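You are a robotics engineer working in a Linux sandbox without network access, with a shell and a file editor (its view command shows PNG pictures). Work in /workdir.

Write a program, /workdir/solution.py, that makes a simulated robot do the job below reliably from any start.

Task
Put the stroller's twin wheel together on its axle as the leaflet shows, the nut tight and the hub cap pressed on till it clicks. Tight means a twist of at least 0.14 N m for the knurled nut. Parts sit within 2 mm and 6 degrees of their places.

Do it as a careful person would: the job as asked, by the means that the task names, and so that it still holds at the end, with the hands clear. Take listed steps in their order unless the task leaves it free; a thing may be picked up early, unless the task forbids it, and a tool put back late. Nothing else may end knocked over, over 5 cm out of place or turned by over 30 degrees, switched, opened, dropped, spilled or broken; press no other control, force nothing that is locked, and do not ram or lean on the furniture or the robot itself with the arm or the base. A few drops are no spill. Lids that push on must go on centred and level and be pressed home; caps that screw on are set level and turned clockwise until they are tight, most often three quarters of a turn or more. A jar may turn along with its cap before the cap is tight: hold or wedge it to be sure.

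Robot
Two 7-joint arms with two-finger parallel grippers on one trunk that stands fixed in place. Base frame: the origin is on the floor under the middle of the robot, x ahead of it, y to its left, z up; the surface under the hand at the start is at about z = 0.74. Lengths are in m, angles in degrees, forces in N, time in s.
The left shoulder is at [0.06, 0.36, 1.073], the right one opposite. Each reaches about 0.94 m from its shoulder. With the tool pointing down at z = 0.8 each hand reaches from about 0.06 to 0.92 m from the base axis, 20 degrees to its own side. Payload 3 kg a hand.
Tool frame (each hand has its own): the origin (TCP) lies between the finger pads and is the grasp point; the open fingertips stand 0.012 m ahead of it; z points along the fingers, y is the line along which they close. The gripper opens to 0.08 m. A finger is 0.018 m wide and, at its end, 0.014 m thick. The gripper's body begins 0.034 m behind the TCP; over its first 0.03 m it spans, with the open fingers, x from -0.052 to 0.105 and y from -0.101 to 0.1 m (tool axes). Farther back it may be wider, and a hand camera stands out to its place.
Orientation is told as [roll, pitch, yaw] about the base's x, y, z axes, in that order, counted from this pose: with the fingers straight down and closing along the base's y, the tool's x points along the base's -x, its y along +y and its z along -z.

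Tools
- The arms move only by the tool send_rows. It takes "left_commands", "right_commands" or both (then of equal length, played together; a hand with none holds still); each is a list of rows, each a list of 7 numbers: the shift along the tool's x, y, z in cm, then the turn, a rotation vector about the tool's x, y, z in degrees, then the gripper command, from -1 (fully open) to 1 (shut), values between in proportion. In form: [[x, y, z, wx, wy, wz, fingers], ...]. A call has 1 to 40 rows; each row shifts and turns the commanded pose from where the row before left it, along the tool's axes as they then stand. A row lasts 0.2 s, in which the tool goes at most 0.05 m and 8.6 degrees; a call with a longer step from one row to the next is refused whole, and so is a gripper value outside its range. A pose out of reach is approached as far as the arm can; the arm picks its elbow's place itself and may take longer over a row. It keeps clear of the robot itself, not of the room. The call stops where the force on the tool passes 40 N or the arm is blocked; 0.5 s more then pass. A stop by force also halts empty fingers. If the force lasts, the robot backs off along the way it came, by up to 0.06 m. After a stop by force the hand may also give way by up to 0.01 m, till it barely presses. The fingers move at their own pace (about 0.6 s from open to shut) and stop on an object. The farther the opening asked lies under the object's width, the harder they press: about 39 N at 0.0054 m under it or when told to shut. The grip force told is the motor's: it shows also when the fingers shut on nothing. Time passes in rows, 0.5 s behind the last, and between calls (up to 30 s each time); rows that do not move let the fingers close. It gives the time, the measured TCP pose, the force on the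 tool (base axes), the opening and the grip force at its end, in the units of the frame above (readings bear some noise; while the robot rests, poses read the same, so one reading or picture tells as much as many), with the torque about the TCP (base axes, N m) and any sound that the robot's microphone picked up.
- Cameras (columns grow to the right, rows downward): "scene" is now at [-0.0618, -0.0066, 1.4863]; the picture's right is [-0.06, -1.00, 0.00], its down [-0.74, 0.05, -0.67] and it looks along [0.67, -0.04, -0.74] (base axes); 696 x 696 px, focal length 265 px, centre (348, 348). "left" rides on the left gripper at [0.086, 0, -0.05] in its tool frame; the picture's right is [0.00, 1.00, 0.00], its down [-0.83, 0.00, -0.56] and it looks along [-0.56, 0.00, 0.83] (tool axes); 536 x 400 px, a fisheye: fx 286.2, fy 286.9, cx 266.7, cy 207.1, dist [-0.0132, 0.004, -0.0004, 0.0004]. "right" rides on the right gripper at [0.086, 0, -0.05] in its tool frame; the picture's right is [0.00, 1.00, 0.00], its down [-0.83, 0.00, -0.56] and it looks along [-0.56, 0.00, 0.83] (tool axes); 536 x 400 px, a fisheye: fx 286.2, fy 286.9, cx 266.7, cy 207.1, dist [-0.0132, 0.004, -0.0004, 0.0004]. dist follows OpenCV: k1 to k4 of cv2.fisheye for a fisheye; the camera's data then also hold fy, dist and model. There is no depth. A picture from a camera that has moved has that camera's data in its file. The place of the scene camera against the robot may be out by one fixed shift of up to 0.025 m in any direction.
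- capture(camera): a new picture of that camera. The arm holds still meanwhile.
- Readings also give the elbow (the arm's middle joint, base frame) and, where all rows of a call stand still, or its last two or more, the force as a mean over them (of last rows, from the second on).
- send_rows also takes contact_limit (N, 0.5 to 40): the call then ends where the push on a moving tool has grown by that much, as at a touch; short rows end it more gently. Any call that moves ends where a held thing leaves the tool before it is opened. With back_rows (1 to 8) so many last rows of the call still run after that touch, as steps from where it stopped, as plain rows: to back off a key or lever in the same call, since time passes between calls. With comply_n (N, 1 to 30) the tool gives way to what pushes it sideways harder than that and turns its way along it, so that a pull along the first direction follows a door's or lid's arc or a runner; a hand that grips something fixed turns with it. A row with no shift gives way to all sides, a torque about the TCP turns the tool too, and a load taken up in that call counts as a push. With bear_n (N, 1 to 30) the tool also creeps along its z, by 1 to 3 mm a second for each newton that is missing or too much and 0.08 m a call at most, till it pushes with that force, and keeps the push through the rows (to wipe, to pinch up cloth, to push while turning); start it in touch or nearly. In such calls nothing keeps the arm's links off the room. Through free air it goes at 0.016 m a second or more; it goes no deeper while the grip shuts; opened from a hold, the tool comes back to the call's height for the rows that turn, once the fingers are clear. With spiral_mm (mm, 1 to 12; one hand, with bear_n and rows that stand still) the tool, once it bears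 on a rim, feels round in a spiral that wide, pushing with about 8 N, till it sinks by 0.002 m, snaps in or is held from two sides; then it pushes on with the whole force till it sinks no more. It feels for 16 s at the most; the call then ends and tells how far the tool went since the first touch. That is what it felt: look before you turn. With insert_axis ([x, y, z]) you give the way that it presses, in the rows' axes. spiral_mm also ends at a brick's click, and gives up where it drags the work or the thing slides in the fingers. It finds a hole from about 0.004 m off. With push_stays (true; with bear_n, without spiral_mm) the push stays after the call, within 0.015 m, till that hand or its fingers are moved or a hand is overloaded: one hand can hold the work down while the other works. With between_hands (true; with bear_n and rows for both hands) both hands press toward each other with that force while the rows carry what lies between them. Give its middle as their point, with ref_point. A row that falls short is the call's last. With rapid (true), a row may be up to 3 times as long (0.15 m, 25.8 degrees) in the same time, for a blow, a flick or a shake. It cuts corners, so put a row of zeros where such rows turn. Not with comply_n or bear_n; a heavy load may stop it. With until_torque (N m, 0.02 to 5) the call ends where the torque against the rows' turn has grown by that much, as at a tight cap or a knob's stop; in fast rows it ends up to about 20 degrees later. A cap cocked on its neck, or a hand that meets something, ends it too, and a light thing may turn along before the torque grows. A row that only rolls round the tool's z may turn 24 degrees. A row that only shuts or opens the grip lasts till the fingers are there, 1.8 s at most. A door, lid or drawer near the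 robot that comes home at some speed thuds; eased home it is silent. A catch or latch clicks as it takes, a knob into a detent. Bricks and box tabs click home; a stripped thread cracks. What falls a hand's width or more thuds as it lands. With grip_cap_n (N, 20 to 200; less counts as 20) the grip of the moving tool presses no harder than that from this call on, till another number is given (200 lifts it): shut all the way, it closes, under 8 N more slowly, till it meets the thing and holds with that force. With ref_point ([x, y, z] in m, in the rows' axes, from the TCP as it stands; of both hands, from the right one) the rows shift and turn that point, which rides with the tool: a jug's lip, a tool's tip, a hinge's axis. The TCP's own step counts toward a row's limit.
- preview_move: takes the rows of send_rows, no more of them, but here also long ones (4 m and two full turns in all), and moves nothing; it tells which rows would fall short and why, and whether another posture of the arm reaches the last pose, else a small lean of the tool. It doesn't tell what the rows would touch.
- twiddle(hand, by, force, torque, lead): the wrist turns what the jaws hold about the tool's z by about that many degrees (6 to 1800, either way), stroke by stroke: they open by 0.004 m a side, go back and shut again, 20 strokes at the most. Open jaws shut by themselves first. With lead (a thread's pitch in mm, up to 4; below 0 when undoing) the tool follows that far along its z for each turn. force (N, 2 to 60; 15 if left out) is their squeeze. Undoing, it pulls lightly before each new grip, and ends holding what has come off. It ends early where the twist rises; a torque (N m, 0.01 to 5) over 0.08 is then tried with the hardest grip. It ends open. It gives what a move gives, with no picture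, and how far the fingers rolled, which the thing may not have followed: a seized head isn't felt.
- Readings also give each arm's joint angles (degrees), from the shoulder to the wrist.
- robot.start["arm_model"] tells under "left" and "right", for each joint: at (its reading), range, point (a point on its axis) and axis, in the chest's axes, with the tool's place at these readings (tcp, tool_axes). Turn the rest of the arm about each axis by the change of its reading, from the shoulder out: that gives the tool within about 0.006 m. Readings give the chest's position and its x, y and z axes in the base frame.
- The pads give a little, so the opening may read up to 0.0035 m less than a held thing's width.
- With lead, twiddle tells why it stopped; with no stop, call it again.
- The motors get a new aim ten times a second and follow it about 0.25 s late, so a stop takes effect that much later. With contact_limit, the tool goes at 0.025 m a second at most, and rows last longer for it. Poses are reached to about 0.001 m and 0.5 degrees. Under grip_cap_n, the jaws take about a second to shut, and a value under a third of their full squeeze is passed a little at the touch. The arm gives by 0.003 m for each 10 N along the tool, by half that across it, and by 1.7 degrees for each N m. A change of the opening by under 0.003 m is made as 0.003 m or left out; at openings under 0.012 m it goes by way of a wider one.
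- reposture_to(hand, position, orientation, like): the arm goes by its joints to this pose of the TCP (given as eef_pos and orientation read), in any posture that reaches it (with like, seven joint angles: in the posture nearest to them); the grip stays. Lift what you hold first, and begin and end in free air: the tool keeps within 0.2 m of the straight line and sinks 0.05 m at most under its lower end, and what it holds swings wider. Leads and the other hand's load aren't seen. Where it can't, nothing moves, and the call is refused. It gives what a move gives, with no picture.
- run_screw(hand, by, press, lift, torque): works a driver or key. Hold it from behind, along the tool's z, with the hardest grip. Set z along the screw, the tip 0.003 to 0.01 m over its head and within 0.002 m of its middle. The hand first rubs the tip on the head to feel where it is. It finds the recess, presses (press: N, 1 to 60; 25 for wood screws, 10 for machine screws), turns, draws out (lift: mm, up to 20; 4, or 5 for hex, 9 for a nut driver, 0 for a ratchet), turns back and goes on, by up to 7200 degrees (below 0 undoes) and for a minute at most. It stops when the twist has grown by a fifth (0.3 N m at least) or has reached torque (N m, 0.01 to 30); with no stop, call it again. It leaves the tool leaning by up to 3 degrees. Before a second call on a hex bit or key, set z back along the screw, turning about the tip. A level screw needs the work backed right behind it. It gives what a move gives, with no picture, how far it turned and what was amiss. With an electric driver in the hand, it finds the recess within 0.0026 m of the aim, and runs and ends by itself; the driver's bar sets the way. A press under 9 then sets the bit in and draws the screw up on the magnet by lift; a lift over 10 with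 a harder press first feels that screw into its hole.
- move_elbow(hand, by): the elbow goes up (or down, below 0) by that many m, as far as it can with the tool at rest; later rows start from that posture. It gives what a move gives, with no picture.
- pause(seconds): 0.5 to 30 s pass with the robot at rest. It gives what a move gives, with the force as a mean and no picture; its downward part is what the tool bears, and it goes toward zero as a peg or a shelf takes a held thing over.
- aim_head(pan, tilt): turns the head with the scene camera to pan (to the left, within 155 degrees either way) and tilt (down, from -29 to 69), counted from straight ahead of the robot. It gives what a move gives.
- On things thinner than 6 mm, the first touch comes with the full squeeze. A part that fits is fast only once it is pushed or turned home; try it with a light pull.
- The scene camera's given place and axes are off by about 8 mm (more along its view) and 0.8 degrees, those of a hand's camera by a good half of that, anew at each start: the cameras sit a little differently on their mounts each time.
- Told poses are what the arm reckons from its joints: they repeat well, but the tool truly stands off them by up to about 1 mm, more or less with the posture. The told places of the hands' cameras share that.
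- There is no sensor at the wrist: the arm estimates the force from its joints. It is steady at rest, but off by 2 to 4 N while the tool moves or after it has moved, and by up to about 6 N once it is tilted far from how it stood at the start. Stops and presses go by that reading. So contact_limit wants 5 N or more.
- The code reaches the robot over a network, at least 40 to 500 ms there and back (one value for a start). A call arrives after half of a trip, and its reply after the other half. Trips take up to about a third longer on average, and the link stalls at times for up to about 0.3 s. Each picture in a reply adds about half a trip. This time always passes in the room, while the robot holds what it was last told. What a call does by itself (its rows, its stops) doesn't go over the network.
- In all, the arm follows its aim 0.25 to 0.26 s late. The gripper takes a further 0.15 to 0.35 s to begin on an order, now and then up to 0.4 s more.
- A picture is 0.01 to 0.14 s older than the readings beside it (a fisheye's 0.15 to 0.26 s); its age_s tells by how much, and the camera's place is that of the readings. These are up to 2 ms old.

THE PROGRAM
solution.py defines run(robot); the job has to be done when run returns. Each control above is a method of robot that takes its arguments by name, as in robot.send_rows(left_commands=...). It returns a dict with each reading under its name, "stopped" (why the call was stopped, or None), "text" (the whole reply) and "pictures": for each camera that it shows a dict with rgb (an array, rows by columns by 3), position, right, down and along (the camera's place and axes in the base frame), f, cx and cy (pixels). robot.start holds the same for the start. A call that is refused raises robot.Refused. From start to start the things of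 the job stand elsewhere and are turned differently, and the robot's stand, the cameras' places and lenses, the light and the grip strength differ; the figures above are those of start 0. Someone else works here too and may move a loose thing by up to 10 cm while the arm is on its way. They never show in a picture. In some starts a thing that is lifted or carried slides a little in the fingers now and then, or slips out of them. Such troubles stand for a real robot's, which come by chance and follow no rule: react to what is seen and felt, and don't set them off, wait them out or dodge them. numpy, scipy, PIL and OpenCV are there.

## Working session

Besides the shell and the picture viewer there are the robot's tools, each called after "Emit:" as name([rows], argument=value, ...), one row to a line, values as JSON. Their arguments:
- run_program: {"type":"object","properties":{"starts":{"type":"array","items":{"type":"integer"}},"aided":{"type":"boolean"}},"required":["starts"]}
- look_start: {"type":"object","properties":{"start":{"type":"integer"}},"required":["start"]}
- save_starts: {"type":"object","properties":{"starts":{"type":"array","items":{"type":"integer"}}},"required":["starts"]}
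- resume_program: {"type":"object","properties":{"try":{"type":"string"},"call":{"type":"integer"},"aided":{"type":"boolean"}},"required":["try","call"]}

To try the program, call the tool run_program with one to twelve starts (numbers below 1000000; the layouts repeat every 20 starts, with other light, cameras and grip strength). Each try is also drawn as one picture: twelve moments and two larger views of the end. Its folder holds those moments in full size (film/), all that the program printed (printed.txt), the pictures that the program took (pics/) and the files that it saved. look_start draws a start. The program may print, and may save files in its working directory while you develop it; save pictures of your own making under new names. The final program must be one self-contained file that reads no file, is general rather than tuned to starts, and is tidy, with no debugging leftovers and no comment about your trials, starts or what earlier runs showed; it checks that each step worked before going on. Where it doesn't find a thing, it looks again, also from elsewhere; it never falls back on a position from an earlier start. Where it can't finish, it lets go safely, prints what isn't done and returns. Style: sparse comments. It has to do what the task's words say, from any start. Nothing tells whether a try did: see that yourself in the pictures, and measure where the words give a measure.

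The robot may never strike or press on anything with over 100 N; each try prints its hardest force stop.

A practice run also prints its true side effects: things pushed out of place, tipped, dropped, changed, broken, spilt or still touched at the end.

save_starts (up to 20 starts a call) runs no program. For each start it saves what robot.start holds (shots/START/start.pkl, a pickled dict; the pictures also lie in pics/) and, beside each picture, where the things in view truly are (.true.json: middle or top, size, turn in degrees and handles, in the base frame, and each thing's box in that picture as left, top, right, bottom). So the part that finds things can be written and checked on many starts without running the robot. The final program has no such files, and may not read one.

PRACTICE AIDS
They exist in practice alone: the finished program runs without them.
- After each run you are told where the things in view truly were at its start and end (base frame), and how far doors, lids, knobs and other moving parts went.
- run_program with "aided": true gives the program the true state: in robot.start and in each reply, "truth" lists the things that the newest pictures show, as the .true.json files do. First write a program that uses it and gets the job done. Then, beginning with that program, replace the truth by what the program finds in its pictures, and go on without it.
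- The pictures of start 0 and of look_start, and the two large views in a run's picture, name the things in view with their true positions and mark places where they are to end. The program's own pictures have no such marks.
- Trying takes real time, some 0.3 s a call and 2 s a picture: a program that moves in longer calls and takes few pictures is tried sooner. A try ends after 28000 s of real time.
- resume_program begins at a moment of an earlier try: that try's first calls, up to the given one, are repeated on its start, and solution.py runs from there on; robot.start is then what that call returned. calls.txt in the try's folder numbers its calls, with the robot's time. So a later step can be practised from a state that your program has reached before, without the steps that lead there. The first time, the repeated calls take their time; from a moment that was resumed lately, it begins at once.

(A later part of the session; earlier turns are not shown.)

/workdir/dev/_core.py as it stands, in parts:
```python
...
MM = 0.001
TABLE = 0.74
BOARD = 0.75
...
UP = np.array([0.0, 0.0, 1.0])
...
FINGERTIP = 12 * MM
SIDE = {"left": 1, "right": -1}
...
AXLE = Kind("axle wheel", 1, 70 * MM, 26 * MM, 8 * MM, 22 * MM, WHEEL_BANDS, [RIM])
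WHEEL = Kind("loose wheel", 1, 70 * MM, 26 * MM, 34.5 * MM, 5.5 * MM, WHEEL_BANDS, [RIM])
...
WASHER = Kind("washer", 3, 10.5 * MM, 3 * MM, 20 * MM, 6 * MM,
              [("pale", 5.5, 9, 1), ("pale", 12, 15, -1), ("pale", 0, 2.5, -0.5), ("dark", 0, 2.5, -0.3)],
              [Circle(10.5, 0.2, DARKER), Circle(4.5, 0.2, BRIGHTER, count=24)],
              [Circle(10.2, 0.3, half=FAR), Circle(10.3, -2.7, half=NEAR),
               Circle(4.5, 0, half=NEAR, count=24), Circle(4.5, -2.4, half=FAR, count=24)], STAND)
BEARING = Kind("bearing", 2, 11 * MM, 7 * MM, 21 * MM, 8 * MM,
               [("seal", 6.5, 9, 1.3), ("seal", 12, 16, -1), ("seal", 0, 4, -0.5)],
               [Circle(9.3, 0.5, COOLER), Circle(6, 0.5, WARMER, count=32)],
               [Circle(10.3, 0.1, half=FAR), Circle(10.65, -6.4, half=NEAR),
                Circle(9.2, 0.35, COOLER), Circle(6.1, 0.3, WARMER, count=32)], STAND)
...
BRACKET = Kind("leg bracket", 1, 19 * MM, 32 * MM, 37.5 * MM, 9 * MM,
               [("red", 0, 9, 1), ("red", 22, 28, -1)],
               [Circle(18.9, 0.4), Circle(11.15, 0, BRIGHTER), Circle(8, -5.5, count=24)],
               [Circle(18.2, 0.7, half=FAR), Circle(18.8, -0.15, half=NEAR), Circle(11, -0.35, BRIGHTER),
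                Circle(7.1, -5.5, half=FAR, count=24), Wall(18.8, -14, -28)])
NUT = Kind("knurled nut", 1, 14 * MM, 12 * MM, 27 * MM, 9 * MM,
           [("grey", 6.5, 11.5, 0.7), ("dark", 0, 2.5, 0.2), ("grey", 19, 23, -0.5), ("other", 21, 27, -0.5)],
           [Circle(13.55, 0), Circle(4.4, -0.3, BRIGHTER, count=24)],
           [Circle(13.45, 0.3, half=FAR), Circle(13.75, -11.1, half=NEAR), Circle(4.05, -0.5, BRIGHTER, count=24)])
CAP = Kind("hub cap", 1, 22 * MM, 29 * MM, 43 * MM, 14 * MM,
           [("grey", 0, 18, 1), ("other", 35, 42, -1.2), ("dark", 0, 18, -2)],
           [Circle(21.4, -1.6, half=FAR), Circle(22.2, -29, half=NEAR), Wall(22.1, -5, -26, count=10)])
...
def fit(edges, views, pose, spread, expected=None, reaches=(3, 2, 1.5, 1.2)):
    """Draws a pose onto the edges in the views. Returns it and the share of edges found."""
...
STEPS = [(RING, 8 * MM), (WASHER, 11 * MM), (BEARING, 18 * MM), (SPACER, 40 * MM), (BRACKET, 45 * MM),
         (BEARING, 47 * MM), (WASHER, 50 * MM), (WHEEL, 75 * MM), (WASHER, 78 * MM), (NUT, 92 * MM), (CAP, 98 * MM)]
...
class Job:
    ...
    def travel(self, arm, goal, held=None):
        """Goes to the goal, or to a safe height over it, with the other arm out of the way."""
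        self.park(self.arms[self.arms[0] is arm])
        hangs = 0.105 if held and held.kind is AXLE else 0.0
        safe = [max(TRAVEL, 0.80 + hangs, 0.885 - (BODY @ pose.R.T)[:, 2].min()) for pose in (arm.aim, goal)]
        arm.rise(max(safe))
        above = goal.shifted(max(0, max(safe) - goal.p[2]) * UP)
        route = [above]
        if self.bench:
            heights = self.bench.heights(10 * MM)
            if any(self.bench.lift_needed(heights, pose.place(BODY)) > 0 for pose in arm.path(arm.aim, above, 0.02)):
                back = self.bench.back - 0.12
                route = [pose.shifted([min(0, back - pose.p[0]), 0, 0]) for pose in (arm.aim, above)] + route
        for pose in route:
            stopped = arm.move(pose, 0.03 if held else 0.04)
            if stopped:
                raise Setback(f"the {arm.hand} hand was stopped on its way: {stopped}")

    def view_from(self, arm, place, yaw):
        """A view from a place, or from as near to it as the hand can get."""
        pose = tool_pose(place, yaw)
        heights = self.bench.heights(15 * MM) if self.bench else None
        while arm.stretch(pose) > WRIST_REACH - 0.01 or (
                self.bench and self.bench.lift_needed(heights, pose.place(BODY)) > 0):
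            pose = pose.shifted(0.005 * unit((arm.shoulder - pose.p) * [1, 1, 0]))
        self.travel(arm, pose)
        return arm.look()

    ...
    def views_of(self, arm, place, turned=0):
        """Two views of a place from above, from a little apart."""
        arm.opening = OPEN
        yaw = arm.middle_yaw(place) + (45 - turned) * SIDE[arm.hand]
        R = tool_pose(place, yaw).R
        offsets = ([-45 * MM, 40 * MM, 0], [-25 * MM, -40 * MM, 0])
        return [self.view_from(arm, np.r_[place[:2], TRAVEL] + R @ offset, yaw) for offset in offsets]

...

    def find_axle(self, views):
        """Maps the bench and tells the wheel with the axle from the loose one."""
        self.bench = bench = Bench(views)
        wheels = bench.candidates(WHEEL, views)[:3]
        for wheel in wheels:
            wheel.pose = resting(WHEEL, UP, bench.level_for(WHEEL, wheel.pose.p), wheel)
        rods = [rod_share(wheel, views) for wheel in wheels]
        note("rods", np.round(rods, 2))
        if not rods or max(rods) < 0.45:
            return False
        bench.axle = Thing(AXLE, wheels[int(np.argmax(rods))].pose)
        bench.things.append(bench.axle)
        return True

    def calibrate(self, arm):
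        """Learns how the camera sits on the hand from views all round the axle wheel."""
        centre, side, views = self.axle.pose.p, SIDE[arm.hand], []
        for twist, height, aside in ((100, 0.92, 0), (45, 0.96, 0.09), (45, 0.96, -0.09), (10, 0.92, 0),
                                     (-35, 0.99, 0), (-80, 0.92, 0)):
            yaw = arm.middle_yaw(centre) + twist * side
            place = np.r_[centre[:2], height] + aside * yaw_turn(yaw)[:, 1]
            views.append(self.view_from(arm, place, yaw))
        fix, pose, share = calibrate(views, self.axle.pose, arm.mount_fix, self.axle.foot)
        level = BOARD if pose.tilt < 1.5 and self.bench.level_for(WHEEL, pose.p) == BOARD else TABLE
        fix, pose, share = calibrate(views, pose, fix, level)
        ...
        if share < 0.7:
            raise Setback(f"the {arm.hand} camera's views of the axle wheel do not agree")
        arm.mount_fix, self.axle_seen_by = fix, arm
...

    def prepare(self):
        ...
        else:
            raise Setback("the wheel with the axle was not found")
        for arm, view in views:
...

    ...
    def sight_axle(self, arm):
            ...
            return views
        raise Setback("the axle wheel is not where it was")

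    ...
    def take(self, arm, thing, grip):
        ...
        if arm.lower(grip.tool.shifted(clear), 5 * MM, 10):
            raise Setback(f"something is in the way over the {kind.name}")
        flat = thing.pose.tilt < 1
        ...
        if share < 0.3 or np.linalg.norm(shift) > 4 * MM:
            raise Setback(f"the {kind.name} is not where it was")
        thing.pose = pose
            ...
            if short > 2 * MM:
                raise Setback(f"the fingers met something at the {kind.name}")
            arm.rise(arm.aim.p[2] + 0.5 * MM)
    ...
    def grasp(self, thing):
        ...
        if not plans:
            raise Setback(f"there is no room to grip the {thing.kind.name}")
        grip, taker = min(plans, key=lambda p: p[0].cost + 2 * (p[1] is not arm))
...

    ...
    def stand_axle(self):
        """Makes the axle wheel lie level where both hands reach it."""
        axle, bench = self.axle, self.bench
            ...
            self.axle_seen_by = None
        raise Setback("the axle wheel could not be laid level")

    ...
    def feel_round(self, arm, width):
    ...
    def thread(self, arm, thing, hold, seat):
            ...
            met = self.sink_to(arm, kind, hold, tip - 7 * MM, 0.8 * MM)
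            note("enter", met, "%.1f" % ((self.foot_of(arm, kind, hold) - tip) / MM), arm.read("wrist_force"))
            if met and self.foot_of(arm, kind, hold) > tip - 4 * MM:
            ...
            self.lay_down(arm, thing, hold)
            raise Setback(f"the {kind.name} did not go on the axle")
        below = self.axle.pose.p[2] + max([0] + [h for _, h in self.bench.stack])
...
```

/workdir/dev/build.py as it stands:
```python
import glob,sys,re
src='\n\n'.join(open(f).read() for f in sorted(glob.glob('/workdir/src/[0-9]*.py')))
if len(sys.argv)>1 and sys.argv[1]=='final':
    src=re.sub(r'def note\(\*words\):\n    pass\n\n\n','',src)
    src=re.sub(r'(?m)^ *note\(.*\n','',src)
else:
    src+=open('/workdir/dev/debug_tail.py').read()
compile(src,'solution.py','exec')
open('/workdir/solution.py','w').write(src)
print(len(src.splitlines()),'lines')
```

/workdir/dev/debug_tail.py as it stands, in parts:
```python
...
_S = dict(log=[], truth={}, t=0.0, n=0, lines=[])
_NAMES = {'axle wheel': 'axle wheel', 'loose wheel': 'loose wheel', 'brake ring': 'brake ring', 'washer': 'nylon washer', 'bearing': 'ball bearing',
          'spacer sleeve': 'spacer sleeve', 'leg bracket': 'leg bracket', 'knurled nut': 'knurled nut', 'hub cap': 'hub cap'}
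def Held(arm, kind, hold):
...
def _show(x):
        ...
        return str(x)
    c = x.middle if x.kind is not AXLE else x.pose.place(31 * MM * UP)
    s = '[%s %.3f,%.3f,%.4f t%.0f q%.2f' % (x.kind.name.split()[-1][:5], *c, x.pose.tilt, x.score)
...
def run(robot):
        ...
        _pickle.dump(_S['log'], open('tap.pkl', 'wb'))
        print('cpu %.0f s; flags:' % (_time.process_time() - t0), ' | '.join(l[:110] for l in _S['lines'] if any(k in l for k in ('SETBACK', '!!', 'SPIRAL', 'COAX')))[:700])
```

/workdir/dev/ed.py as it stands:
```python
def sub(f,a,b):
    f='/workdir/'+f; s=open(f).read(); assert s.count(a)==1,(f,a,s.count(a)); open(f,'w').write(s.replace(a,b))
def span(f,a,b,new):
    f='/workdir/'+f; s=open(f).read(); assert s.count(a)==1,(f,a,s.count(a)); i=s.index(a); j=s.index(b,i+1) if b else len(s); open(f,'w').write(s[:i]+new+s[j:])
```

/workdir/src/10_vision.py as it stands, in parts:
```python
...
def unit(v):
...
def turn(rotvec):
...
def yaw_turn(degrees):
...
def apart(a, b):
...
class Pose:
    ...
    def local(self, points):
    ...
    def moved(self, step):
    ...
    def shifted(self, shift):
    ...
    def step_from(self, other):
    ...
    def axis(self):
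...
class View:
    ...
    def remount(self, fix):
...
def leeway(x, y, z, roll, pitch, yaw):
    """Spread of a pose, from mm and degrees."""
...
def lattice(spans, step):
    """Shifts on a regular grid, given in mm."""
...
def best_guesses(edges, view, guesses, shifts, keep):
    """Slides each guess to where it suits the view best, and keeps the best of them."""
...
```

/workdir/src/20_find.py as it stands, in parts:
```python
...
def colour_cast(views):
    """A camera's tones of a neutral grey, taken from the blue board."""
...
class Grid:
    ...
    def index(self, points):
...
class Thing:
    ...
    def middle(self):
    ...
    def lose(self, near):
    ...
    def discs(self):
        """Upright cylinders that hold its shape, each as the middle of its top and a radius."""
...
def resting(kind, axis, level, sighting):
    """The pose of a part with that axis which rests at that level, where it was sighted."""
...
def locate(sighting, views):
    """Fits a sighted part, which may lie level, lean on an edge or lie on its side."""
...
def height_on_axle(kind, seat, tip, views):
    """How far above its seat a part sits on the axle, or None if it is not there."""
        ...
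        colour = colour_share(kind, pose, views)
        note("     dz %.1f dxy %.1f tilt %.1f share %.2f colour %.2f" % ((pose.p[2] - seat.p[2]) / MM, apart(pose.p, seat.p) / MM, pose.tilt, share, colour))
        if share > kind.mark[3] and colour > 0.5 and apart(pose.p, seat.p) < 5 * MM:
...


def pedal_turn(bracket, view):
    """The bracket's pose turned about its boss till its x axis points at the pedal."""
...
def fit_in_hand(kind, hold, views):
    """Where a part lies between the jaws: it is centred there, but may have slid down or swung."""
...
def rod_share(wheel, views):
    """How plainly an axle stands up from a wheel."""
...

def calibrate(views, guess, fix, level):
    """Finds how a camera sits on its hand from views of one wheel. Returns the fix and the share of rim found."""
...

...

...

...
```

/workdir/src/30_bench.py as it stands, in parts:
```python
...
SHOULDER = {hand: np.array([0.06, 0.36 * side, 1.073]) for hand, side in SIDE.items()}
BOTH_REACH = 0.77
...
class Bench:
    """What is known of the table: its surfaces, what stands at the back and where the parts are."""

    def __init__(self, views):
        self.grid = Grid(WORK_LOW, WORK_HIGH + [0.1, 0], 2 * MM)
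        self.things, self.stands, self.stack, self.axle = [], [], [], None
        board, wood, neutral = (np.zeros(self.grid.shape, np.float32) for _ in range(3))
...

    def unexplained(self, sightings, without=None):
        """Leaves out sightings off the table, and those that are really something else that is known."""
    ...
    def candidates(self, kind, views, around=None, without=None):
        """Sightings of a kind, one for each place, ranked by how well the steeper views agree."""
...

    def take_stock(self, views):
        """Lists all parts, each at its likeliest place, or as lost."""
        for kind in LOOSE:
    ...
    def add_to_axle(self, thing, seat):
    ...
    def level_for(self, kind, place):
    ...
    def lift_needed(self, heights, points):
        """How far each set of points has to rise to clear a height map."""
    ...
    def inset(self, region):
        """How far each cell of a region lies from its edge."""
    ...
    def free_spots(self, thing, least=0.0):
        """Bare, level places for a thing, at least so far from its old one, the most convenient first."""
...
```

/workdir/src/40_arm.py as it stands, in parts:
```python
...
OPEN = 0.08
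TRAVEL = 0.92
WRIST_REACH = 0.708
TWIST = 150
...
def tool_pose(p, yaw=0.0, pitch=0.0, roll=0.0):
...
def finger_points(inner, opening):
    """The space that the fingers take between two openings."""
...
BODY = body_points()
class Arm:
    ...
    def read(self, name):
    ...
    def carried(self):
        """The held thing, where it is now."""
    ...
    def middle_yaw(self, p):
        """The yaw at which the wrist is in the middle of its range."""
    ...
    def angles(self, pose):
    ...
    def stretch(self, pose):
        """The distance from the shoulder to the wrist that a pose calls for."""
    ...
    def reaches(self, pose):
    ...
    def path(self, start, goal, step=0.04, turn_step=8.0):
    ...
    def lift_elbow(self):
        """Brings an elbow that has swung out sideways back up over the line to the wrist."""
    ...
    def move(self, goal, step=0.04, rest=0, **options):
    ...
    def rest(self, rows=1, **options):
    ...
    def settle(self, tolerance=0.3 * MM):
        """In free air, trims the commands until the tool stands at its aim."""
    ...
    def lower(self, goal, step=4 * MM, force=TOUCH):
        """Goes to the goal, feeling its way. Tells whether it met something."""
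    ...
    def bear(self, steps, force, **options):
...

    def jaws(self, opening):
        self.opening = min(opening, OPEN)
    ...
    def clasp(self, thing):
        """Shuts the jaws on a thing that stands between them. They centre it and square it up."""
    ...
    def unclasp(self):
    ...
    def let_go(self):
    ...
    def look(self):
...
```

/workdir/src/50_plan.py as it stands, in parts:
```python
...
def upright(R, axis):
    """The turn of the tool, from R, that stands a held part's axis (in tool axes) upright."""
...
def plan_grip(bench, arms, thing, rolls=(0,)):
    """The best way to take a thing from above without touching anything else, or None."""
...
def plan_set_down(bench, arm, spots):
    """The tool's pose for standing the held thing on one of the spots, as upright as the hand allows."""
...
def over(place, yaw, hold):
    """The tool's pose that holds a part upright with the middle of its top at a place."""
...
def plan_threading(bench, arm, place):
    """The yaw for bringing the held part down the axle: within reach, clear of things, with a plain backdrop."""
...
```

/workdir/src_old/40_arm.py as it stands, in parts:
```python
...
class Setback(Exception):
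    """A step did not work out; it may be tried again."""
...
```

```bash
cd /workdir; grep -n -B7 -A5 'SPIRAL' runs/014_start17/log.txt | cut -c1-190 | sed -e 's/; the commanded pose.*//' | sed -n 1,45p; grep -h SPIRAL runs/01[45]*/log.txt | cut -c1-150 | sed -e 's/; the commanded pose.*//'
```

```text
45- 319 #236 p45 inspect [sleev 0.833,0.168,0.7610 t0 q0.73 err -0.2,0.2,-0.0 T0]
46- 319 #236 p45 grip left [-35.  -8.   0.] open 0.031 firm 1 cost 0.8 [sleev 0.833,0.168,0.7610 t0 q0.73 err -0.2,0.2,-0.0 T0]
47- 327 #240 p46 pregrasp [ 0.36 -0.22 -0.  ] share 0.60
48- 339 #248 p46 took 0.0122 [sleev 0.834,0.168,0.7817 t0 q0.00 err 1.1,0.2,20.7 T0]
49- 348 #256 p48 axle left moved [0.15 0.43 0.06] tilt 0.0 share 0.96
50- 348 #256 p48 in hand [-0.28 -0.29 -0.22 -0.17 -1.97  0.02] share 0.62 [sleev 0.668,-0.065,0.8897 t2 q0.00 err 0.0,-1.3,0.7 T0]
51- 360 #265 p48 enter True -0.0 [0.8, 0.4, 0.4]
52: 374 #266 p48 SPIRAL -9.1 stopped in row 2 (left hand): it sank and bears again, or is held from two sides
53- 375 #267 p48 sink True 41.9 [1.4, 1.0, 1.5]
54- 386 #277 p50 axle left moved [ 0.04 -0.71  0.09] tilt 0.0 share 0.96
55- 386 #277 p50   on axle? dz -2.5 dxy 0.5 tilt 1.1 share 0.28 colour 0.00 [sleev 0.667,-0.064,0.8027 t1 q0.33 err 37.3,-8.1,46.7 T90]
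56- 386 #277 p50 == leg bracket
57- 391 #283 p52 inspect [brack 0.778,0.080,0.7660 t0 q0.64 err -0.4,-1.7,0.0 T0] [brack 0.602,-0.034,0.7615 t24 q0.18 err -176.2,-116.0,-4.5 T0]
 374 #266 p48 SPIRAL -9.1 stopped in row 2 (left hand): it sank and bears again, or is held from two sides
 376 #256 p48 SPIRAL -57.8 stopped in row 2 (left hand): it sank and bears again, or is held from two sides
 563 #376 p65 SPIRAL -42.1 stopped in row 2 (left hand): it sank and bears again, or is held from two sides
 262 #177 p34 SPIRAL -43.2 stopped in row 2 (left hand): it sank and bears again, or is held from two sides
 398 #270 p48 SPIRAL -54.8 stopped in row 2 (left hand): it sank and bears again, or is held from two sides
 787 #530 p90 SPIRAL -9.5 stopped in row 2 (left hand): it sank and bears again, or is held from two sides
 205 #133 p27 SPIRAL -48.9 stopped in row 2 (left hand): it sank and bears again, or is held from two sides
 274 #179 p34 SPIRAL -43.0 stopped in row 2 (left hand): it sank and bears again, or is held from two sides
 338 #223 p41 SPIRAL -45.1 stopped in row 2 (left hand): it sank and bears again, or is held from two sides
 402 #263 p48 SPIRAL -56.8 stopped in row 2 (left hand): it sank and bears again, or is held from two sides
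 460 #325 p57 SPIRAL -55.8 stopped in row 2 (left hand): it sank and bears again, or is held from two sides
 557 #383 p66 SPIRAL -4.3 None
 654 #438 p75 SPIRAL -41.0 None
 800 #544 p91 SPIRAL -42.0 stopped in row 2 (right hand): it sank and bears again, or is held from two sides
 363 #246 p45 SPIRAL -55.4 stopped in row 2 (left hand): it sank and bears again, or is held from two sides
 709 #490 p91 SPIRAL -39.6 stopped in row 2 (left hand): it sank and bears again, or is held from two sides
 862 #594 p109 SPIRAL -7.4 stopped in row 2 (left hand): it sank and bears again, or is held from two sides
 364 #220 p41 SPIRAL -45.2 stopped in row 2 (left hand): it sank and bears again, or is held from two sides
 231 #171 p34 SPIRAL -41.9 stopped in row 2 (left hand): it sank and bears again, or is held from two sides
 350 #253 p48 SPIRAL -18.2 stopped in row 2 (left hand): it sank and bears again, or is held from two sides
 548 #401 p75 SPIRAL -41.5 stopped in row 2 (left hand): it sank and bears again, or is held from two sides
 652 #466 p85 SPIRAL 1.9 None
 371 #261 p48 SPIRAL -21.4 stopped in row 2 (left hand): it sank and bears again, or is held from two sides
 289 #177 p36 SPIRAL -43.0 stopped in row 2 (left hand): it sank and bears again, or is held from two sides
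 586 #349 p64 SPIRAL -41.7 stopped in row 2 (left hand): it sank and bears again, or is held from two sides
 391 #258 p48 SPIRAL -19.1 stopped in row 2 (left hand): it sank and bears again, or is held from two sides
 406 #290 p57 SPIRAL -58.0 stopped in row 2 (left hand): it sank and bears again, or is held from two sides
 541 #361 p67 SPIRAL -5.4 None
 760 #505 p90 SPIRAL -38.6 None
 825 #551 p99 SPIRAL -8.8 stopped in row 2 (left hand): it sank and bears again, or is held from two sides
```

```bash
cd /workdir; cat > src/60_job.py <<'E'
# ---------------------------------------------------------------- the job

SURVEYS = [([(0.44, 0.26), (0.68, 0.28), (0.66, 0.06)], 0.98),
           ([(0.48, 0.12), (0.62, 0.33), (0.72, 0.14)], 0.97),
           ([(0.42, 0.2), (0.56, 0.08), (0.74, 0.3), (0.72, 0.08)], 0.95)]
CLOSE_SURVEY = [(0.42, 0.05), (0.42, 0.3), (0.6, 0.35), (0.78, 0.32), (0.76, 0.08), (0.6, 0.1)]
SURE = 0.42
SEATED = 3.5 * MM
PITCH = 1.25 * MM
TIGHT = 0.25


def note(*words):
    pass


def joined(views_by_arm):
    return [view for views in views_by_arm.values() for view in views]


class Job:
    def __init__(self, robot):
        readings = dict(robot.start)
        self.arms = [Arm(robot, hand, readings) for hand in ("right", "left")]
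        self.bench = None
        self.axle_seen_by = None

    @property
    def axle(self):
        return self.bench.axle

    @property
    def tip(self):
        return self.axle.top

    def arms_near(self, place):
        return sorted(self.arms, key=lambda arm: apart(place, arm.shoulder))

    def attempt(self, step, *args):
        """Runs a step and tells whether it worked. If not, the hands are left empty and clear."""
        try:
            step(*args)
            return True
        except Setback as trouble:
            note("SETBACK", trouble)
            self.recover()
            return False

    def recover(self):
        for arm in self.arms:
            arm.aim = arm.pose
            with suppress(Setback):
                if arm.thing and not self.on_axle(arm.carried):
                    arm.rise(TRAVEL, 0.01)
                    self.lay_down(arm)
            with suppress(Setback):
                if arm.thing and not self.on_axle(arm.carried):
                    arm.lower(arm.aim.shifted((TABLE - arm.carried.foot) * UP))
            with suppress(Setback):
                if arm.opening == 0:
                    arm.let_go()
                arm.rise(TRAVEL, 0.01)

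    # ---- getting about

    def park(self, arm):
        if apart(arm.aim.p, arm.home.p) > 0.01:
            arm.rise(TRAVEL)
            arm.lift_elbow()
            arm.move(arm.home)
            arm.lift_elbow()

    def travel(self, arm, goal):
        """Goes to the goal, or to a safe height over it, with the other arm out of the way."""
        self.park(self.arms[self.arms[0] is arm])
        safe = max(TRAVEL, *(0.885 - (BODY @ pose.R.T)[:, 2].min() for pose in (arm.aim, goal)))
        arm.rise(safe)
        above = goal.shifted(max(0, safe - goal.p[2]) * UP)
        route = [above]
        if self.bench:
            heights = self.bench.heights(10 * MM)
            if any(self.bench.lift_needed(heights, pose.place(BODY)) > 0 for pose in arm.path(arm.aim, above, 0.02)):
                back = self.bench.back - 0.12
                route = [pose.shifted([min(0, back - pose.p[0]), 0, 0]) for pose in (arm.aim, above)] + route
        for pose in route:
            arm.lift_elbow()
            stopped = arm.move(pose, 0.03 if arm.thing else 0.04)
            if stopped:
                raise Setback(f"the {arm.hand} hand was stopped on its way ({stopped})")
        arm.lift_elbow()

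    def view_from(self, arm, place, yaw):
        """A view from a place, or from as near to it as the hand can get."""
        pose = tool_pose(place, yaw)
        heights = self.bench and self.bench.heights(15 * MM)
        for _ in range(80):
            blocked = self.bench and self.bench.lift_needed(heights, pose.place(BODY)) > 0
            if arm.stretch(pose) < WRIST_REACH - 0.01 and not blocked:
                break
            pose = pose.shifted(0.005 * unit((arm.shoulder * [1, 0.8, 1] - pose.p) * [1, 1, 0]))
        self.travel(arm, pose)
        return arm.look()

    def views_of(self, place, turned=0, arm=None):
        """Two views of a place from above, from a little apart."""
        arm = arm or self.arms_near(place)[0]
        arm.opening = OPEN
        yaw = arm.middle_yaw(place) + (45 - turned) * SIDE[arm.hand]
        R = tool_pose(place, yaw).R
        offsets = ([-45 * MM, 40 * MM, 0], [-25 * MM, -40 * MM, 0])
        return [self.view_from(arm, np.r_[place[:2], TRAVEL] + R @ offset, yaw) for offset in offsets]

    # ---- getting to know the bench

    def survey(self, spots, height, yaw=0):
        """Each hand's views of the table, from spots on its own side."""
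        views = {}
        for arm in self.arms:
            arm.opening, side = OPEN, SIDE[arm.hand]
            views[arm] = [self.view_from(arm, [x, y * side, height], yaw * side) for x, y in spots]
            arm.cast = colour_cast(views[arm]) if arm.cast is None else arm.cast
            for view in views[arm]:
                view.cast = arm.cast
        return views

    def calibrate(self, arm):
        """Learns how the camera sits on the hand from views all round the axle wheel."""
        centre, side, views = self.axle.pose.p, SIDE[arm.hand], []
        for twist, height, aside in ((100, 0.92, 0), (45, 0.96, 0.09), (45, 0.96, -0.09), (10, 0.92, 0),
                                     (-35, 0.99, 0), (-80, 0.92, 0)):
            yaw = arm.middle_yaw(centre) + twist * side
            place = np.r_[centre[:2], height] + aside * yaw_turn(yaw)[:, 1]
            views.append(self.view_from(arm, place, yaw))
        fix, pose, share = calibrate(views, self.axle.pose, arm.mount_fix, self.axle.foot)
        level = BOARD if pose.tilt < 1.5 and self.bench.level_for(WHEEL, pose.p) == BOARD else TABLE
        fix, pose, share = calibrate(views, pose, fix, level)
        note("calibrate", arm.hand, np.round(fix[:3] / MM, 1), np.round(np.degrees(fix[3:]), 2), "share %.2f" % share, Thing(AXLE, pose))
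        if share < 0.7:
            raise Setback(f"the {arm.hand} camera's views of the axle wheel do not agree")
        arm.mount_fix, self.axle_seen_by = fix, arm
        self.axle.pose = pose if pose.tilt > 1.5 else Pose(pose.p)

    def take_stock(self, spots, height):
        """Maps the bench, calibrates the hands' cameras on the axle wheel and lists the parts."""
        views = self.survey(spots, height)
        self.bench = Bench(joined(views))
        self.bench.find_axle(joined(views))
        for arm in self.arms[::-1]:
            self.calibrate(arm)
            for view in views[arm]:
                view.remount(arm.mount_fix)
        self.bench = Bench(joined(views), self.axle)
        self.bench.find_parts(joined(views))
        note("stock", *self.bench.things)

    def inspect(self, thing):
        """Measures a thing from close by, following it if it was moved. Tells whether it is there."""
        place = thing.pose.p
        for turned in (0, 60):
            for _ in range(2):
                views = self.views_of(place, turned)
                found = [locate(s, views) for s in self.bench.candidates(thing.kind, views, place, thing)[:3]]
                note("inspect", *found)
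                best = max((t for t in found if t.score > SURE), default=None,
                           key=lambda t: t.score - apart(t.pose.p, place))
                if best is None:
                    break
                if apart(best.pose.p, place) < 0.03:
                    thing.pose = pedal_turn(best.pose, best.view) if best.kind is BRACKET else best.pose
                    thing.lost = False
                    return True
                place = best.pose.p
        return False

    def look_everywhere(self, last_place):
        """Yields views of the table, then of where each wheel stood, then of the table from another side."""
        yield joined(self.survey(CLOSE_SURVEY, 0.97))
        wheels = [t for t in self.bench.things if t.kind.radius == WHEEL.radius and not t.lost]
        for wheel in sorted(wheels, key=lambda t: apart(t.pose.p, last_place)):
            place = wheel.pose.p
            if any(self.attempt(self.shake_out, wheel) for _ in range(2)):
                yield self.views_of(place) + self.views_of(place, 90)
        yield joined(self.survey(CLOSE_SURVEY, 0.94, -60))

    def find(self, thing):
        """Measures a thing where it is believed to be, or else searches for it."""
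        if self.inspect(thing):
            return
        thing.lose(thing.pose.p)
        tried = []
        for views in self.look_everywhere(thing.pose.p):
            for sighting in self.bench.candidates(thing.kind, views)[:4]:
                note("sighting", sighting)
                if sighting.score > 0.3 and all(apart(sighting.pose.p, place) > 0.015 for place in tried):
                    tried.append(sighting.pose.p)
                    thing.lose(sighting.pose.p)
                    if self.inspect(thing):
                        return
        thing.lose(self.tip)
        raise Setback(f"the {thing.kind.name} is not to be found")

    def track_axle(self, arm, views):
        """Measures where the axle stands from the rim of its upper wheel. Tells whether it is still near."""
        kind, guess = self.axle.kind, self.axle.pose
        spread = leeway(3, 3, 0.2, 0.02, 0.02, 1) if kind is AXLE else leeway(3, 3, 1, 1, 1, 1)
        start = best_guesses(kind.edges, views[0], [guess], lattice((8, 8, 0), 1), 1)[0]
        pose, share = max((fit(kind.edges, views, s, spread) for s in (guess, start)), key=lambda r: r[1])
        centre = pose.place(kind.bands_at * UP)
        note("axle", arm.hand, "moved", np.round((centre - guess.p)[:2] / MM, 2), "tilt %.1f share %.2f" % (pose.tilt, share))
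        self.axle_seen_by = arm if share > 0.25 else None
        if self.axle_seen_by:
            self.axle.pose = Pose(np.r_[centre[:2], guess.p[2]])
        return bool(self.axle_seen_by)

    def sight_axle(self, arm):
        """Makes sure of the axle's place as this arm reckons it, following the wheel if it was moved."""
        if self.axle_seen_by is arm:
            return
        if self.axle.lost or not self.track_axle(arm, self.views_of(self.tip, arm=arm)):
            self.find(self.axle)
            self.stand_axle()

    # ---- taking and laying down

    def close_on(self, thing, grip):
        """Goes down round a thing, with a last look on the way, and grips it."""
        kind, arm = thing.kind, grip.arm
        top = max(place[2] for place, _ in thing.discs())
        lowest = grip.tool.place(finger_points(kind.width, grip.opening))[:, 2].min()
        poised = grip.tool.shifted((top + 8 * MM - lowest) * UP)
        arm.opening = OPEN if kind.width < 30 * MM else grip.opening
        self.travel(arm, poised)
        if arm.lower(poised, 5 * MM, 10):
            raise Setback(f"something is in the way over the {kind.name}")
        level = thing.pose.tilt < 1 and not self.on_axle(thing)
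        spread = leeway(3, 3, 0.05, 0.05, 0.05, 0.05) if level else leeway(1.5, 1.5, 1, 3, 3, 3)
        pose, share = fit(kind.edges, [arm.look()], thing.pose, spread, reaches=(5, 3, 2, 1.5, 1.2))
        shift = (Thing(kind, pose).top - thing.top) * [1, 1, 0]
        note("pregrasp", np.round(shift / MM, 2), "share %.2f" % share)
        if share < 0.25 or np.linalg.norm(shift) > 4 * MM:
            raise Setback(f"the {kind.name} is not where it was")
        thing.pose, arm.opening = pose, grip.opening
        arm.move(poised.shifted(shift), rest=2)
        arm.settle(0.4 * MM)
        if arm.lower(grip.tool.shifted(shift - 5 * MM * grip.grounded * UP), 1.2 * MM):
            note("touch %.1f" % ((arm.pose.p[2] - grip.tool.p[2]) / MM))
            if arm.pose.p[2] > grip.tool.p[2] + 2.5 * MM:
                raise Setback(f"the fingers met something at the {kind.name}")
            arm.rise(arm.aim.p[2] + 0.5 * MM)
        arm.rest()
        arm.clasp(thing)

    def pick_up(self, thing, make_room=True):
        """Finds a thing and lifts it with the hand that suits best. Returns the grip."""
        self.find(thing)
        grip = plan_grip(self.bench, self.arms_near(thing.pose.p), thing)
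        if not grip:
            others = [t for t in self.bench.things if t is not thing and not t.lost]
            others.sort(key=lambda t: apart(t.pose.p, thing.pose.p) - t.kind.sweep - t.top[2])
            if make_room:
                any(self.attempt(self.move_aside, other, 0.06, False) for other in others[:2])
            raise Setback(f"there is no room to grip the {thing.kind.name}")
        note("grip", grip.arm.hand, np.round(grip.arm.angles(grip.tool)), "open %.3f firm %d gr %d cost %.1f" % (grip.opening, grip.firm, grip.grounded, grip.cost), thing)
        if thing is self.axle:
            self.axle_seen_by = None
        self.close_on(thing, grip)
        grip.arm.rise(grip.arm.aim.p[2] + 0.02, 5 * MM)
        note("took", grip.arm.width, grip.arm.carried)
        return grip

    def lay_down(self, arm, least=0.0):
        """Stands the held thing on a free spot, at least so far from where it was."""
        bench, thing = self.bench, arm.thing
        goal = plan_set_down(bench, arm, bench.free_spots(thing, least))
        self.travel(arm, goal)
        if not arm.lower(goal.shifted(10 * MM * UP), 5 * MM):
            arm.lower(goal.shifted(-3 * MM * UP), 0.8 * MM, 6)
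        note("laid", (arm.pose.p - goal.p) / MM, np.round(arm.angles(goal)), arm.carried)
        arm.let_go()
        top = np.r_[thing.middle[:2], bench.floor[bench.grid.index(thing.middle)] + thing.kind.height]
        thing.pose = Pose(top, upright(thing.pose.R, UP))

    def move_aside(self, thing, least=0.0, make_room=True):
        self.lay_down(self.pick_up(thing, make_room).arm, least)

    def shake_out(self, wheel):
        """Lifts a wheel, tips out what may lie in it and stands it elsewhere."""
        arm = self.pick_up(wheel, False).arm
        arm.rise(arm.aim.p[2] + 0.045, 0.01)
        level, centre = arm.aim, arm.carried.middle
        heights = self.bench.heights(10 * MM, wheel)
        for roll in (40, -40):
            poses = [Pose(centre + R @ (level.p - centre), R @ level.R)
                     for R in (turn(np.radians(k * roll) * level.R[:, 0]) for k in (0.5, 1, 0.5, 0))]
            if all(arm.reaches(p) and self.bench.lift_needed(heights, p.place(BODY)) < 0 for p in poses):
                note("tilt", roll)
                for pose in poses:
                    arm.move(pose, 0.02, rest=1)
        self.lay_down(arm, 0.17)

    def stand_axle(self):
        """Makes the axle wheel lie level where both hands reach it."""
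        axle, bench = self.axle, self.bench
        for _ in range(4):
            on_edge = 0 < bench.inset(bench.on_board)[bench.grid.index(axle.pose.p)] < 35 * MM
            if axle.pose.tilt < 1 and not on_edge and all(apart(self.tip, s) < BOTH_REACH for s in SHOULDER.values()):
                return
            self.attempt(self.move_aside, axle)
            self.find(axle)
        raise Setback("the axle wheel could not be laid level")

    def clear_round_axle(self):
        """Moves away the small parts that the hand could no longer get at under the bracket and the upper wheel."""
        for thing in self.bench.things:
            if thing.kind in (WASHER, BEARING, NUT, CAP) and apart(thing.pose.p, self.tip) < 0.165:
                self.attempt(self.move_aside, thing)

    def fetch(self, thing):
        """Takes a part in a grip that is fit for the axle, laying it better first if need be. Returns the arm."""
        for _ in range(4):
            self.sight_axle(self.arms_near(thing.pose.p)[0])
            grip = self.pick_up(thing)
            if grip.firm:
                return grip.arm
            self.lay_down(grip.arm)
        raise Setback(f"the {thing.kind.name} could not be gripped squarely")

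    # ---- on the axle

    def on_axle(self, part):
        return not part.kind.handle and apart(part.middle, self.tip) < 3.5 * MM and part.foot < self.tip[2] + 1 * MM

    def sunk(self, arm):
        """How far the held part's foot is below the tip of the axle."""
        return self.tip[2] - arm.carried.pose.p[2] + arm.thing.kind.height

    def sink(self, arm, depth, step, force=6):
        return arm.lower(arm.aim.shifted((self.sunk(arm) - depth) * UP), step, force)

    def measure_hold(self, arm, views):
        """Measures how the part lies in the hand. Tells whether it was plain to see."""
        hold, share = fit_in_hand(arm.thing.kind, arm.hold, views)
        note("in hand", np.round(hold.step_from(arm.hold) * [1e3, 1e3, 1e3, 57.3, 57.3, 57.3], 1), "share %.2f" % share, Held(arm, arm.thing.kind, hold))
        if share > 0.25:
            arm.hold = hold
        return share > 0.25

    def line_up(self, arm):
        """Brings the held part upright over the axle, its foot just above the tip."""
        kind = arm.thing.kind
        yaw = plan_threading(self.bench, arm, self.tip + kind.height * UP)

        def above(gap):
            return over(self.tip + (kind.height + gap) * UP, yaw, arm.hold)

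        beside = above(0.03)
        self.travel(arm, beside.shifted(-55 * MM * unit(beside.R[:, 0] * [1, 1, 0])))
        views = [arm.look()]
        arm.move(above(0.03), 0.02)
        arm.move(above(14 * MM), 0.01)
        views.append(arm.look())
        if not self.track_axle(arm, views):
            raise Setback("the axle wheel is not where it was")
        if not self.measure_hold(arm, views):
            raise Setback(f"the {kind.name} lies badly in the fingers")
        arm.move(above(3 * MM), 5 * MM, rest=1)
        arm.settle()

    def enter(self, arm):
        """Sets the held part's hole on the tip of the axle, and sees that it is really on."""
        kind = arm.thing.kind
        for _ in range(3):
            self.line_up(arm)
            met = self.sink(arm, 7 * MM, 0.8 * MM)
            note("enter", met, "%.1f" % (self.sunk(arm) / MM), arm.read("wrist_force"))
            if met and kind is not NUT and self.sunk(arm) < 4 * MM:
                arm.feel_round(3)
                note("SPIRAL", "%.1f" % (self.sunk(arm) / MM), arm.readings["stopped"])
            views = [arm.look()]
            if kind is NUT:
                self.track_axle(arm, views)
            plain, off = self.measure_hold(arm, views), apart(arm.carried.middle, self.tip)
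            note("entered? off %.1f sunk %.1f tilt %.1f" % (off / MM, self.sunk(arm) / MM, arm.carried.pose.tilt))
            if kind is NUT and plain and off < 1.8 * MM and arm.carried.pose.tilt < 4:
                return
            if kind is not NUT and plain and off < 3.5 * MM and self.sunk(arm) > 3 * MM:
                return
            note("NOT ENTERED")
            arm.rise(arm.aim.p[2] + max(0, self.sunk(arm)) + 0.015, 3 * MM)
        raise Setback(f"the {kind.name} did not go on the axle")

    def slide_down(self, arm, seat):
        """Takes the held part down the axle as far as the hand can go, and lets it slide home."""
        kind, tool, sunk = arm.thing.kind, arm.pose, self.sunk(arm)
        below = self.axle.pose.p[2] + max([0] + [height for _, height in self.bench.stack])
        palm = (30 * MM - 6 * MM * np.hypot(*tool.axis[:2]) + tool.local(self.tip)[2]) / abs(tool.axis[2])
        fingers = tool.place(finger_points(kind.width, kind.width))[:, 2].min() - below - 1.5 * MM
        home = self.axle.kind.handle - seat + kind.height - 1 * MM
        depth = min(sunk + palm, sunk + fingers, home)
        if depth > sunk + 0.5 * MM:
            met = self.sink(arm, depth, 1.5 * MM)
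            note("sink", met, "%.1f" % ((depth - self.sunk(arm)) / MM), arm.read("wrist_force"))
            if met and kind in (BRACKET, WHEEL) and self.sunk(arm) < depth - 3 * MM:
                arm.feel_round(2)
                note("SPIRAL", "%.1f" % ((depth - self.sunk(arm)) / MM), arm.readings["stopped"])
        arm.let_go()

    def tighten(self, arm):
        """Turns the nut slowly against its stop, pressing the wheel down. Tells whether the twist shows it tight."""
        still = np.zeros((4, 6))
        nudge = np.r_[np.outer([-1] * 2, np.r_[0, 0, 0, np.radians(arm.hold.axis)]), still]
        arm.bear(np.r_[still, still], 20, push_stays=True)
        slack = arm.read("moment")[2]
        for _ in range(4):
            arm.bear(nudge, 20, push_stays=True, ref_point=arm.hold.p.tolist())
            twist = arm.read("moment")[2] - slack
            note("  tighten %.2f" % twist, arm.read("moment"), arm.read("wrist_force"), arm.width, arm.pose.p[2], arm.angles(arm.pose))
            if twist >= TIGHT:
                break
        arm.bear(still, 2)
        return twist >= TIGHT

    def wind(self, arm):
        """Turns the held nut clockwise as far as the wrist goes, bearing on it. Tells whether it is tight."""
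        for _ in range(6):
            span = arm.twist(arm.pose) + TWIST - 20
            steps = np.outer([0] * 4 + [-8] * int(min(span // 8, 36)), np.r_[0, 0, 0, np.radians(arm.hold.axis)])
            stopped = span >= 8 and arm.bear(steps, 12, until_torque=0.28, ref_point=arm.hold.p.tolist())
            note("  wind %.0f of %.0f z %.4f" % (span - (arm.twist(arm.pose) + TWIST - 20), span, arm.pose.p[2]), arm.read("moment"), arm.read("wrist_force"), arm.width, bool(stopped))
            if not stopped:
                break
            if self.tighten(arm):
                return True
        return False

    def screw_down(self, arm, seat):
        """Runs the held nut down the thread stroke by stroke, till it is tight."""
        nut, top = arm.thing, arm.carried.pose.p[2]
        for _ in range(14):
            start = arm.twist(arm.pose)
            if self.wind(arm):
                arm.let_go()
                return
            top = max(top - PITCH * (start - arm.twist(arm.pose)) / 360, self.axle.pose.p[2] + seat)
            arm.unclasp()
            nut.pose = Pose(np.r_[nut.middle[:2], top])
            grip = nut.pose.p + (FINGERTIP - NUT.depth) * UP
            arm.move(tool_pose(grip, arm.middle_yaw(grip) + TWIST - 10))
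            arm.lift_elbow()
            arm.rest()
            arm.settle(0.4 * MM)
            arm.clasp(nut)
        raise Setback("the nut does not get tight")

    def press_home(self, arm, seat):
        """Presses the held cap down over the nut till it clicks."""
        arm.heard = ""
        for force in (8, 12, 12):
            self.sink(arm, self.axle.kind.handle - seat + CAP.height + 10 * MM, 0.8 * MM, force)
            note("cap", force, "%.1f" % (self.sunk(arm) / MM), arm.read("wrist_force"), arm.heard)
            if "snap" in arm.heard or "click" in arm.heard:
                arm.let_go()
                return
        raise Setback("the cap did not click")

    def drive_home(self, arm, seat):
        {NUT: self.screw_down, CAP: self.press_home}.get(arm.thing.kind, self.slide_down)(arm, seat)

    def put_on(self, part, seat):
        arm = self.fetch(part)
        self.enter(arm)
        self.drive_home(arm, seat)

    def coax(self, part, seat):
        """Helps on a part that is on the axle but not home: by hand, or out of the hand's reach by shaking."""
        grip = plan_grip(self.bench, self.arms_near(self.tip), part)
        note("COAX", bool(grip))
        if grip and grip.firm:
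            self.close_on(part, grip)
            self.drive_home(grip.arm, seat)
        else:
            self.shake_out(self.axle)
            part.lose(self.tip)

    def rise_on_axle(self, part, seat):
        """Looks for a part on the axle from several sides. Returns how far it is above its seat, or None."""
        arm = self.axle_seen_by or self.arms_near(self.tip)[0]
        self.sight_axle(arm)
        twist = np.clip(arm.twist(arm.aim), -140, 140)
        arm.opening = OPEN
        for turns in ((0, 70), (140, 105)):
            yaws = arm.middle_yaw(self.tip) + twist - np.copysign(turns, twist)
            views = [self.view_from(arm, np.r_[self.tip[:2], TRAVEL], yaw) for yaw in yaws]
            if part.kind is not WHEEL:
                self.track_axle(arm, views)
            rise = height_on_axle(part.kind, self.axle.pose.shifted(seat * UP), self.tip, views)
            note("on axle", rise and round(rise / MM, 1), Thing(part.kind, self.axle.pose.shifted((seat + (rise or 0)) * UP)))
            if rise is not None:
                part.pose, part.lost = Pose(self.axle.pose.p + (seat + rise) * UP, upright(part.pose.R, UP)), False
                return rise
        part.lose(self.tip)
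        return None

    def mount(self, kind, seat):
        """Puts the next part on the axle, and does not leave off till it is seen in its place."""
        part = min((t for t in self.bench.things if t.kind is kind), key=lambda t: apart(t.pose.p, self.tip) - t.lost)
        rise = None
        for _ in range(7):
            driven = self.attempt(self.put_on if rise is None else self.coax, part, seat)
            rise = self.rise_on_axle(part, seat) if apart(part.pose.p, self.tip) < 0.03 else None
            if rise is not None and rise < SEATED and (driven or kind not in (NUT, CAP)):
                self.bench.add_to_axle(part, seat)
                return
        raise Setback(f"the {kind.name} could not be put in its place")

    def work(self):
        for arm in self.arms:
            arm.move(tool_pose([min(arm.aim.p[0], 0.46), arm.aim.p[1], 0.98]))
        if not any(self.attempt(self.take_stock, *survey) for survey in SURVEYS):
            raise Setback("the wheel with the axle was not found")
        self.stand_axle()
        for kind, seat in STEPS:
            note("==", kind.name)
            if kind is BRACKET:
                self.clear_round_axle()
            self.mount(kind, seat)


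def run(robot):
    job = Job(robot)
    try:
        job.work()
        print("The twin wheel is assembled, with the nut tight and the cap clicked on.")
    except Setback as trouble:
        job.recover()
        left = STEPS[len(job.bench.stack) if job.bench else 0:]
        print(f"Not finished: {trouble}. Still to go on: {', '.join(kind.name for kind, _ in left)}.")
    with suppress(Setback):
        for arm in job.arms:
            job.park(arm)
E
python3 - <<'E'
import sys; sys.path.insert(0,'dev')
from ed import *
f='src/30_bench.py'
sub(f,'def __init__(self, views):','def __init__(self, views, axle=None):')
sub(f,'self.things, self.stands, self.stack, self.axle = [], [], [], None','self.axle, self.things, self.stands, self.stack = axle, [axle] if axle else [], [], []')
sub(f,'''    def take_stock(self, views):
''','''    def find_axle(self, views):
        """Tells the wheel with the axle from the loose one."""
        wheels = self.candidates(WHEEL, views)[:3]
        for wheel in wheels:
            wheel.pose = resting(WHEEL, UP, self.level_for(WHEEL, wheel.pose.p), wheel)
        rods = [rod_share(wheel, views) for wheel in wheels]
        note("rods", np.round(rods, 2))
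        if max(rods, default=0) < 0.45:
            raise Setback("the wheel with the axle is not to be seen")
        self.axle = Thing(AXLE, wheels[int(np.argmax(rods))].pose)
        self.things.append(self.axle)

    def find_parts(self, views):
''')
f='src/40_arm.py'
sub(f,'''    def jaws(self''','''    def feel_round(self, width):
        """Bears down and feels for a hole in a spiral of that many mm."""
        self.bear(np.zeros((2, 6)), 7, spiral_mm=width, insert_axis=(-UP @ self.aim.R).tolist())

    def jaws(self''')
f='dev/debug_tail.py'
sub(f,"_NAMES = {","_NAMES = {'twin wheel': 'axle wheel', ")
sub(f,"x.middle if x.kind is not AXLE else","x.middle if not x.kind.handle else")
sub(f,"'COAX')","'COAX', 'NOT ENT')")
sub(f,"if any(k in l for k in ('SETBACK', '!!', 'SPIRAL',","if any(k in l for k in ('SETBACK', '!!',")
sub(f,"))[:700])","))[:700], 'spirals', sum('SPIRAL' in l for l in _S['lines']))")
E
grep -n 'ROD_LENGTH\|\.count\|MARKS\|of_kind\|holds(' src/*.py; python3 dev/build.py; pip list 2>/dev/null | grep -i 'flake\|lint'
```

```text
src/10_vision.py:177:        phi = (np.arange(self.count) + 0.5) * 2 * np.pi / self.count
src/10_vision.py:198:        phi = np.arctan2(eye[1], eye[0]) + np.repeat([1, -1], self.count) * np.arccos(radius / away)
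src/10_vision.py:200:        z = np.tile(np.linspace(self.top, self.bottom, self.count), 2)
1753 lines
```

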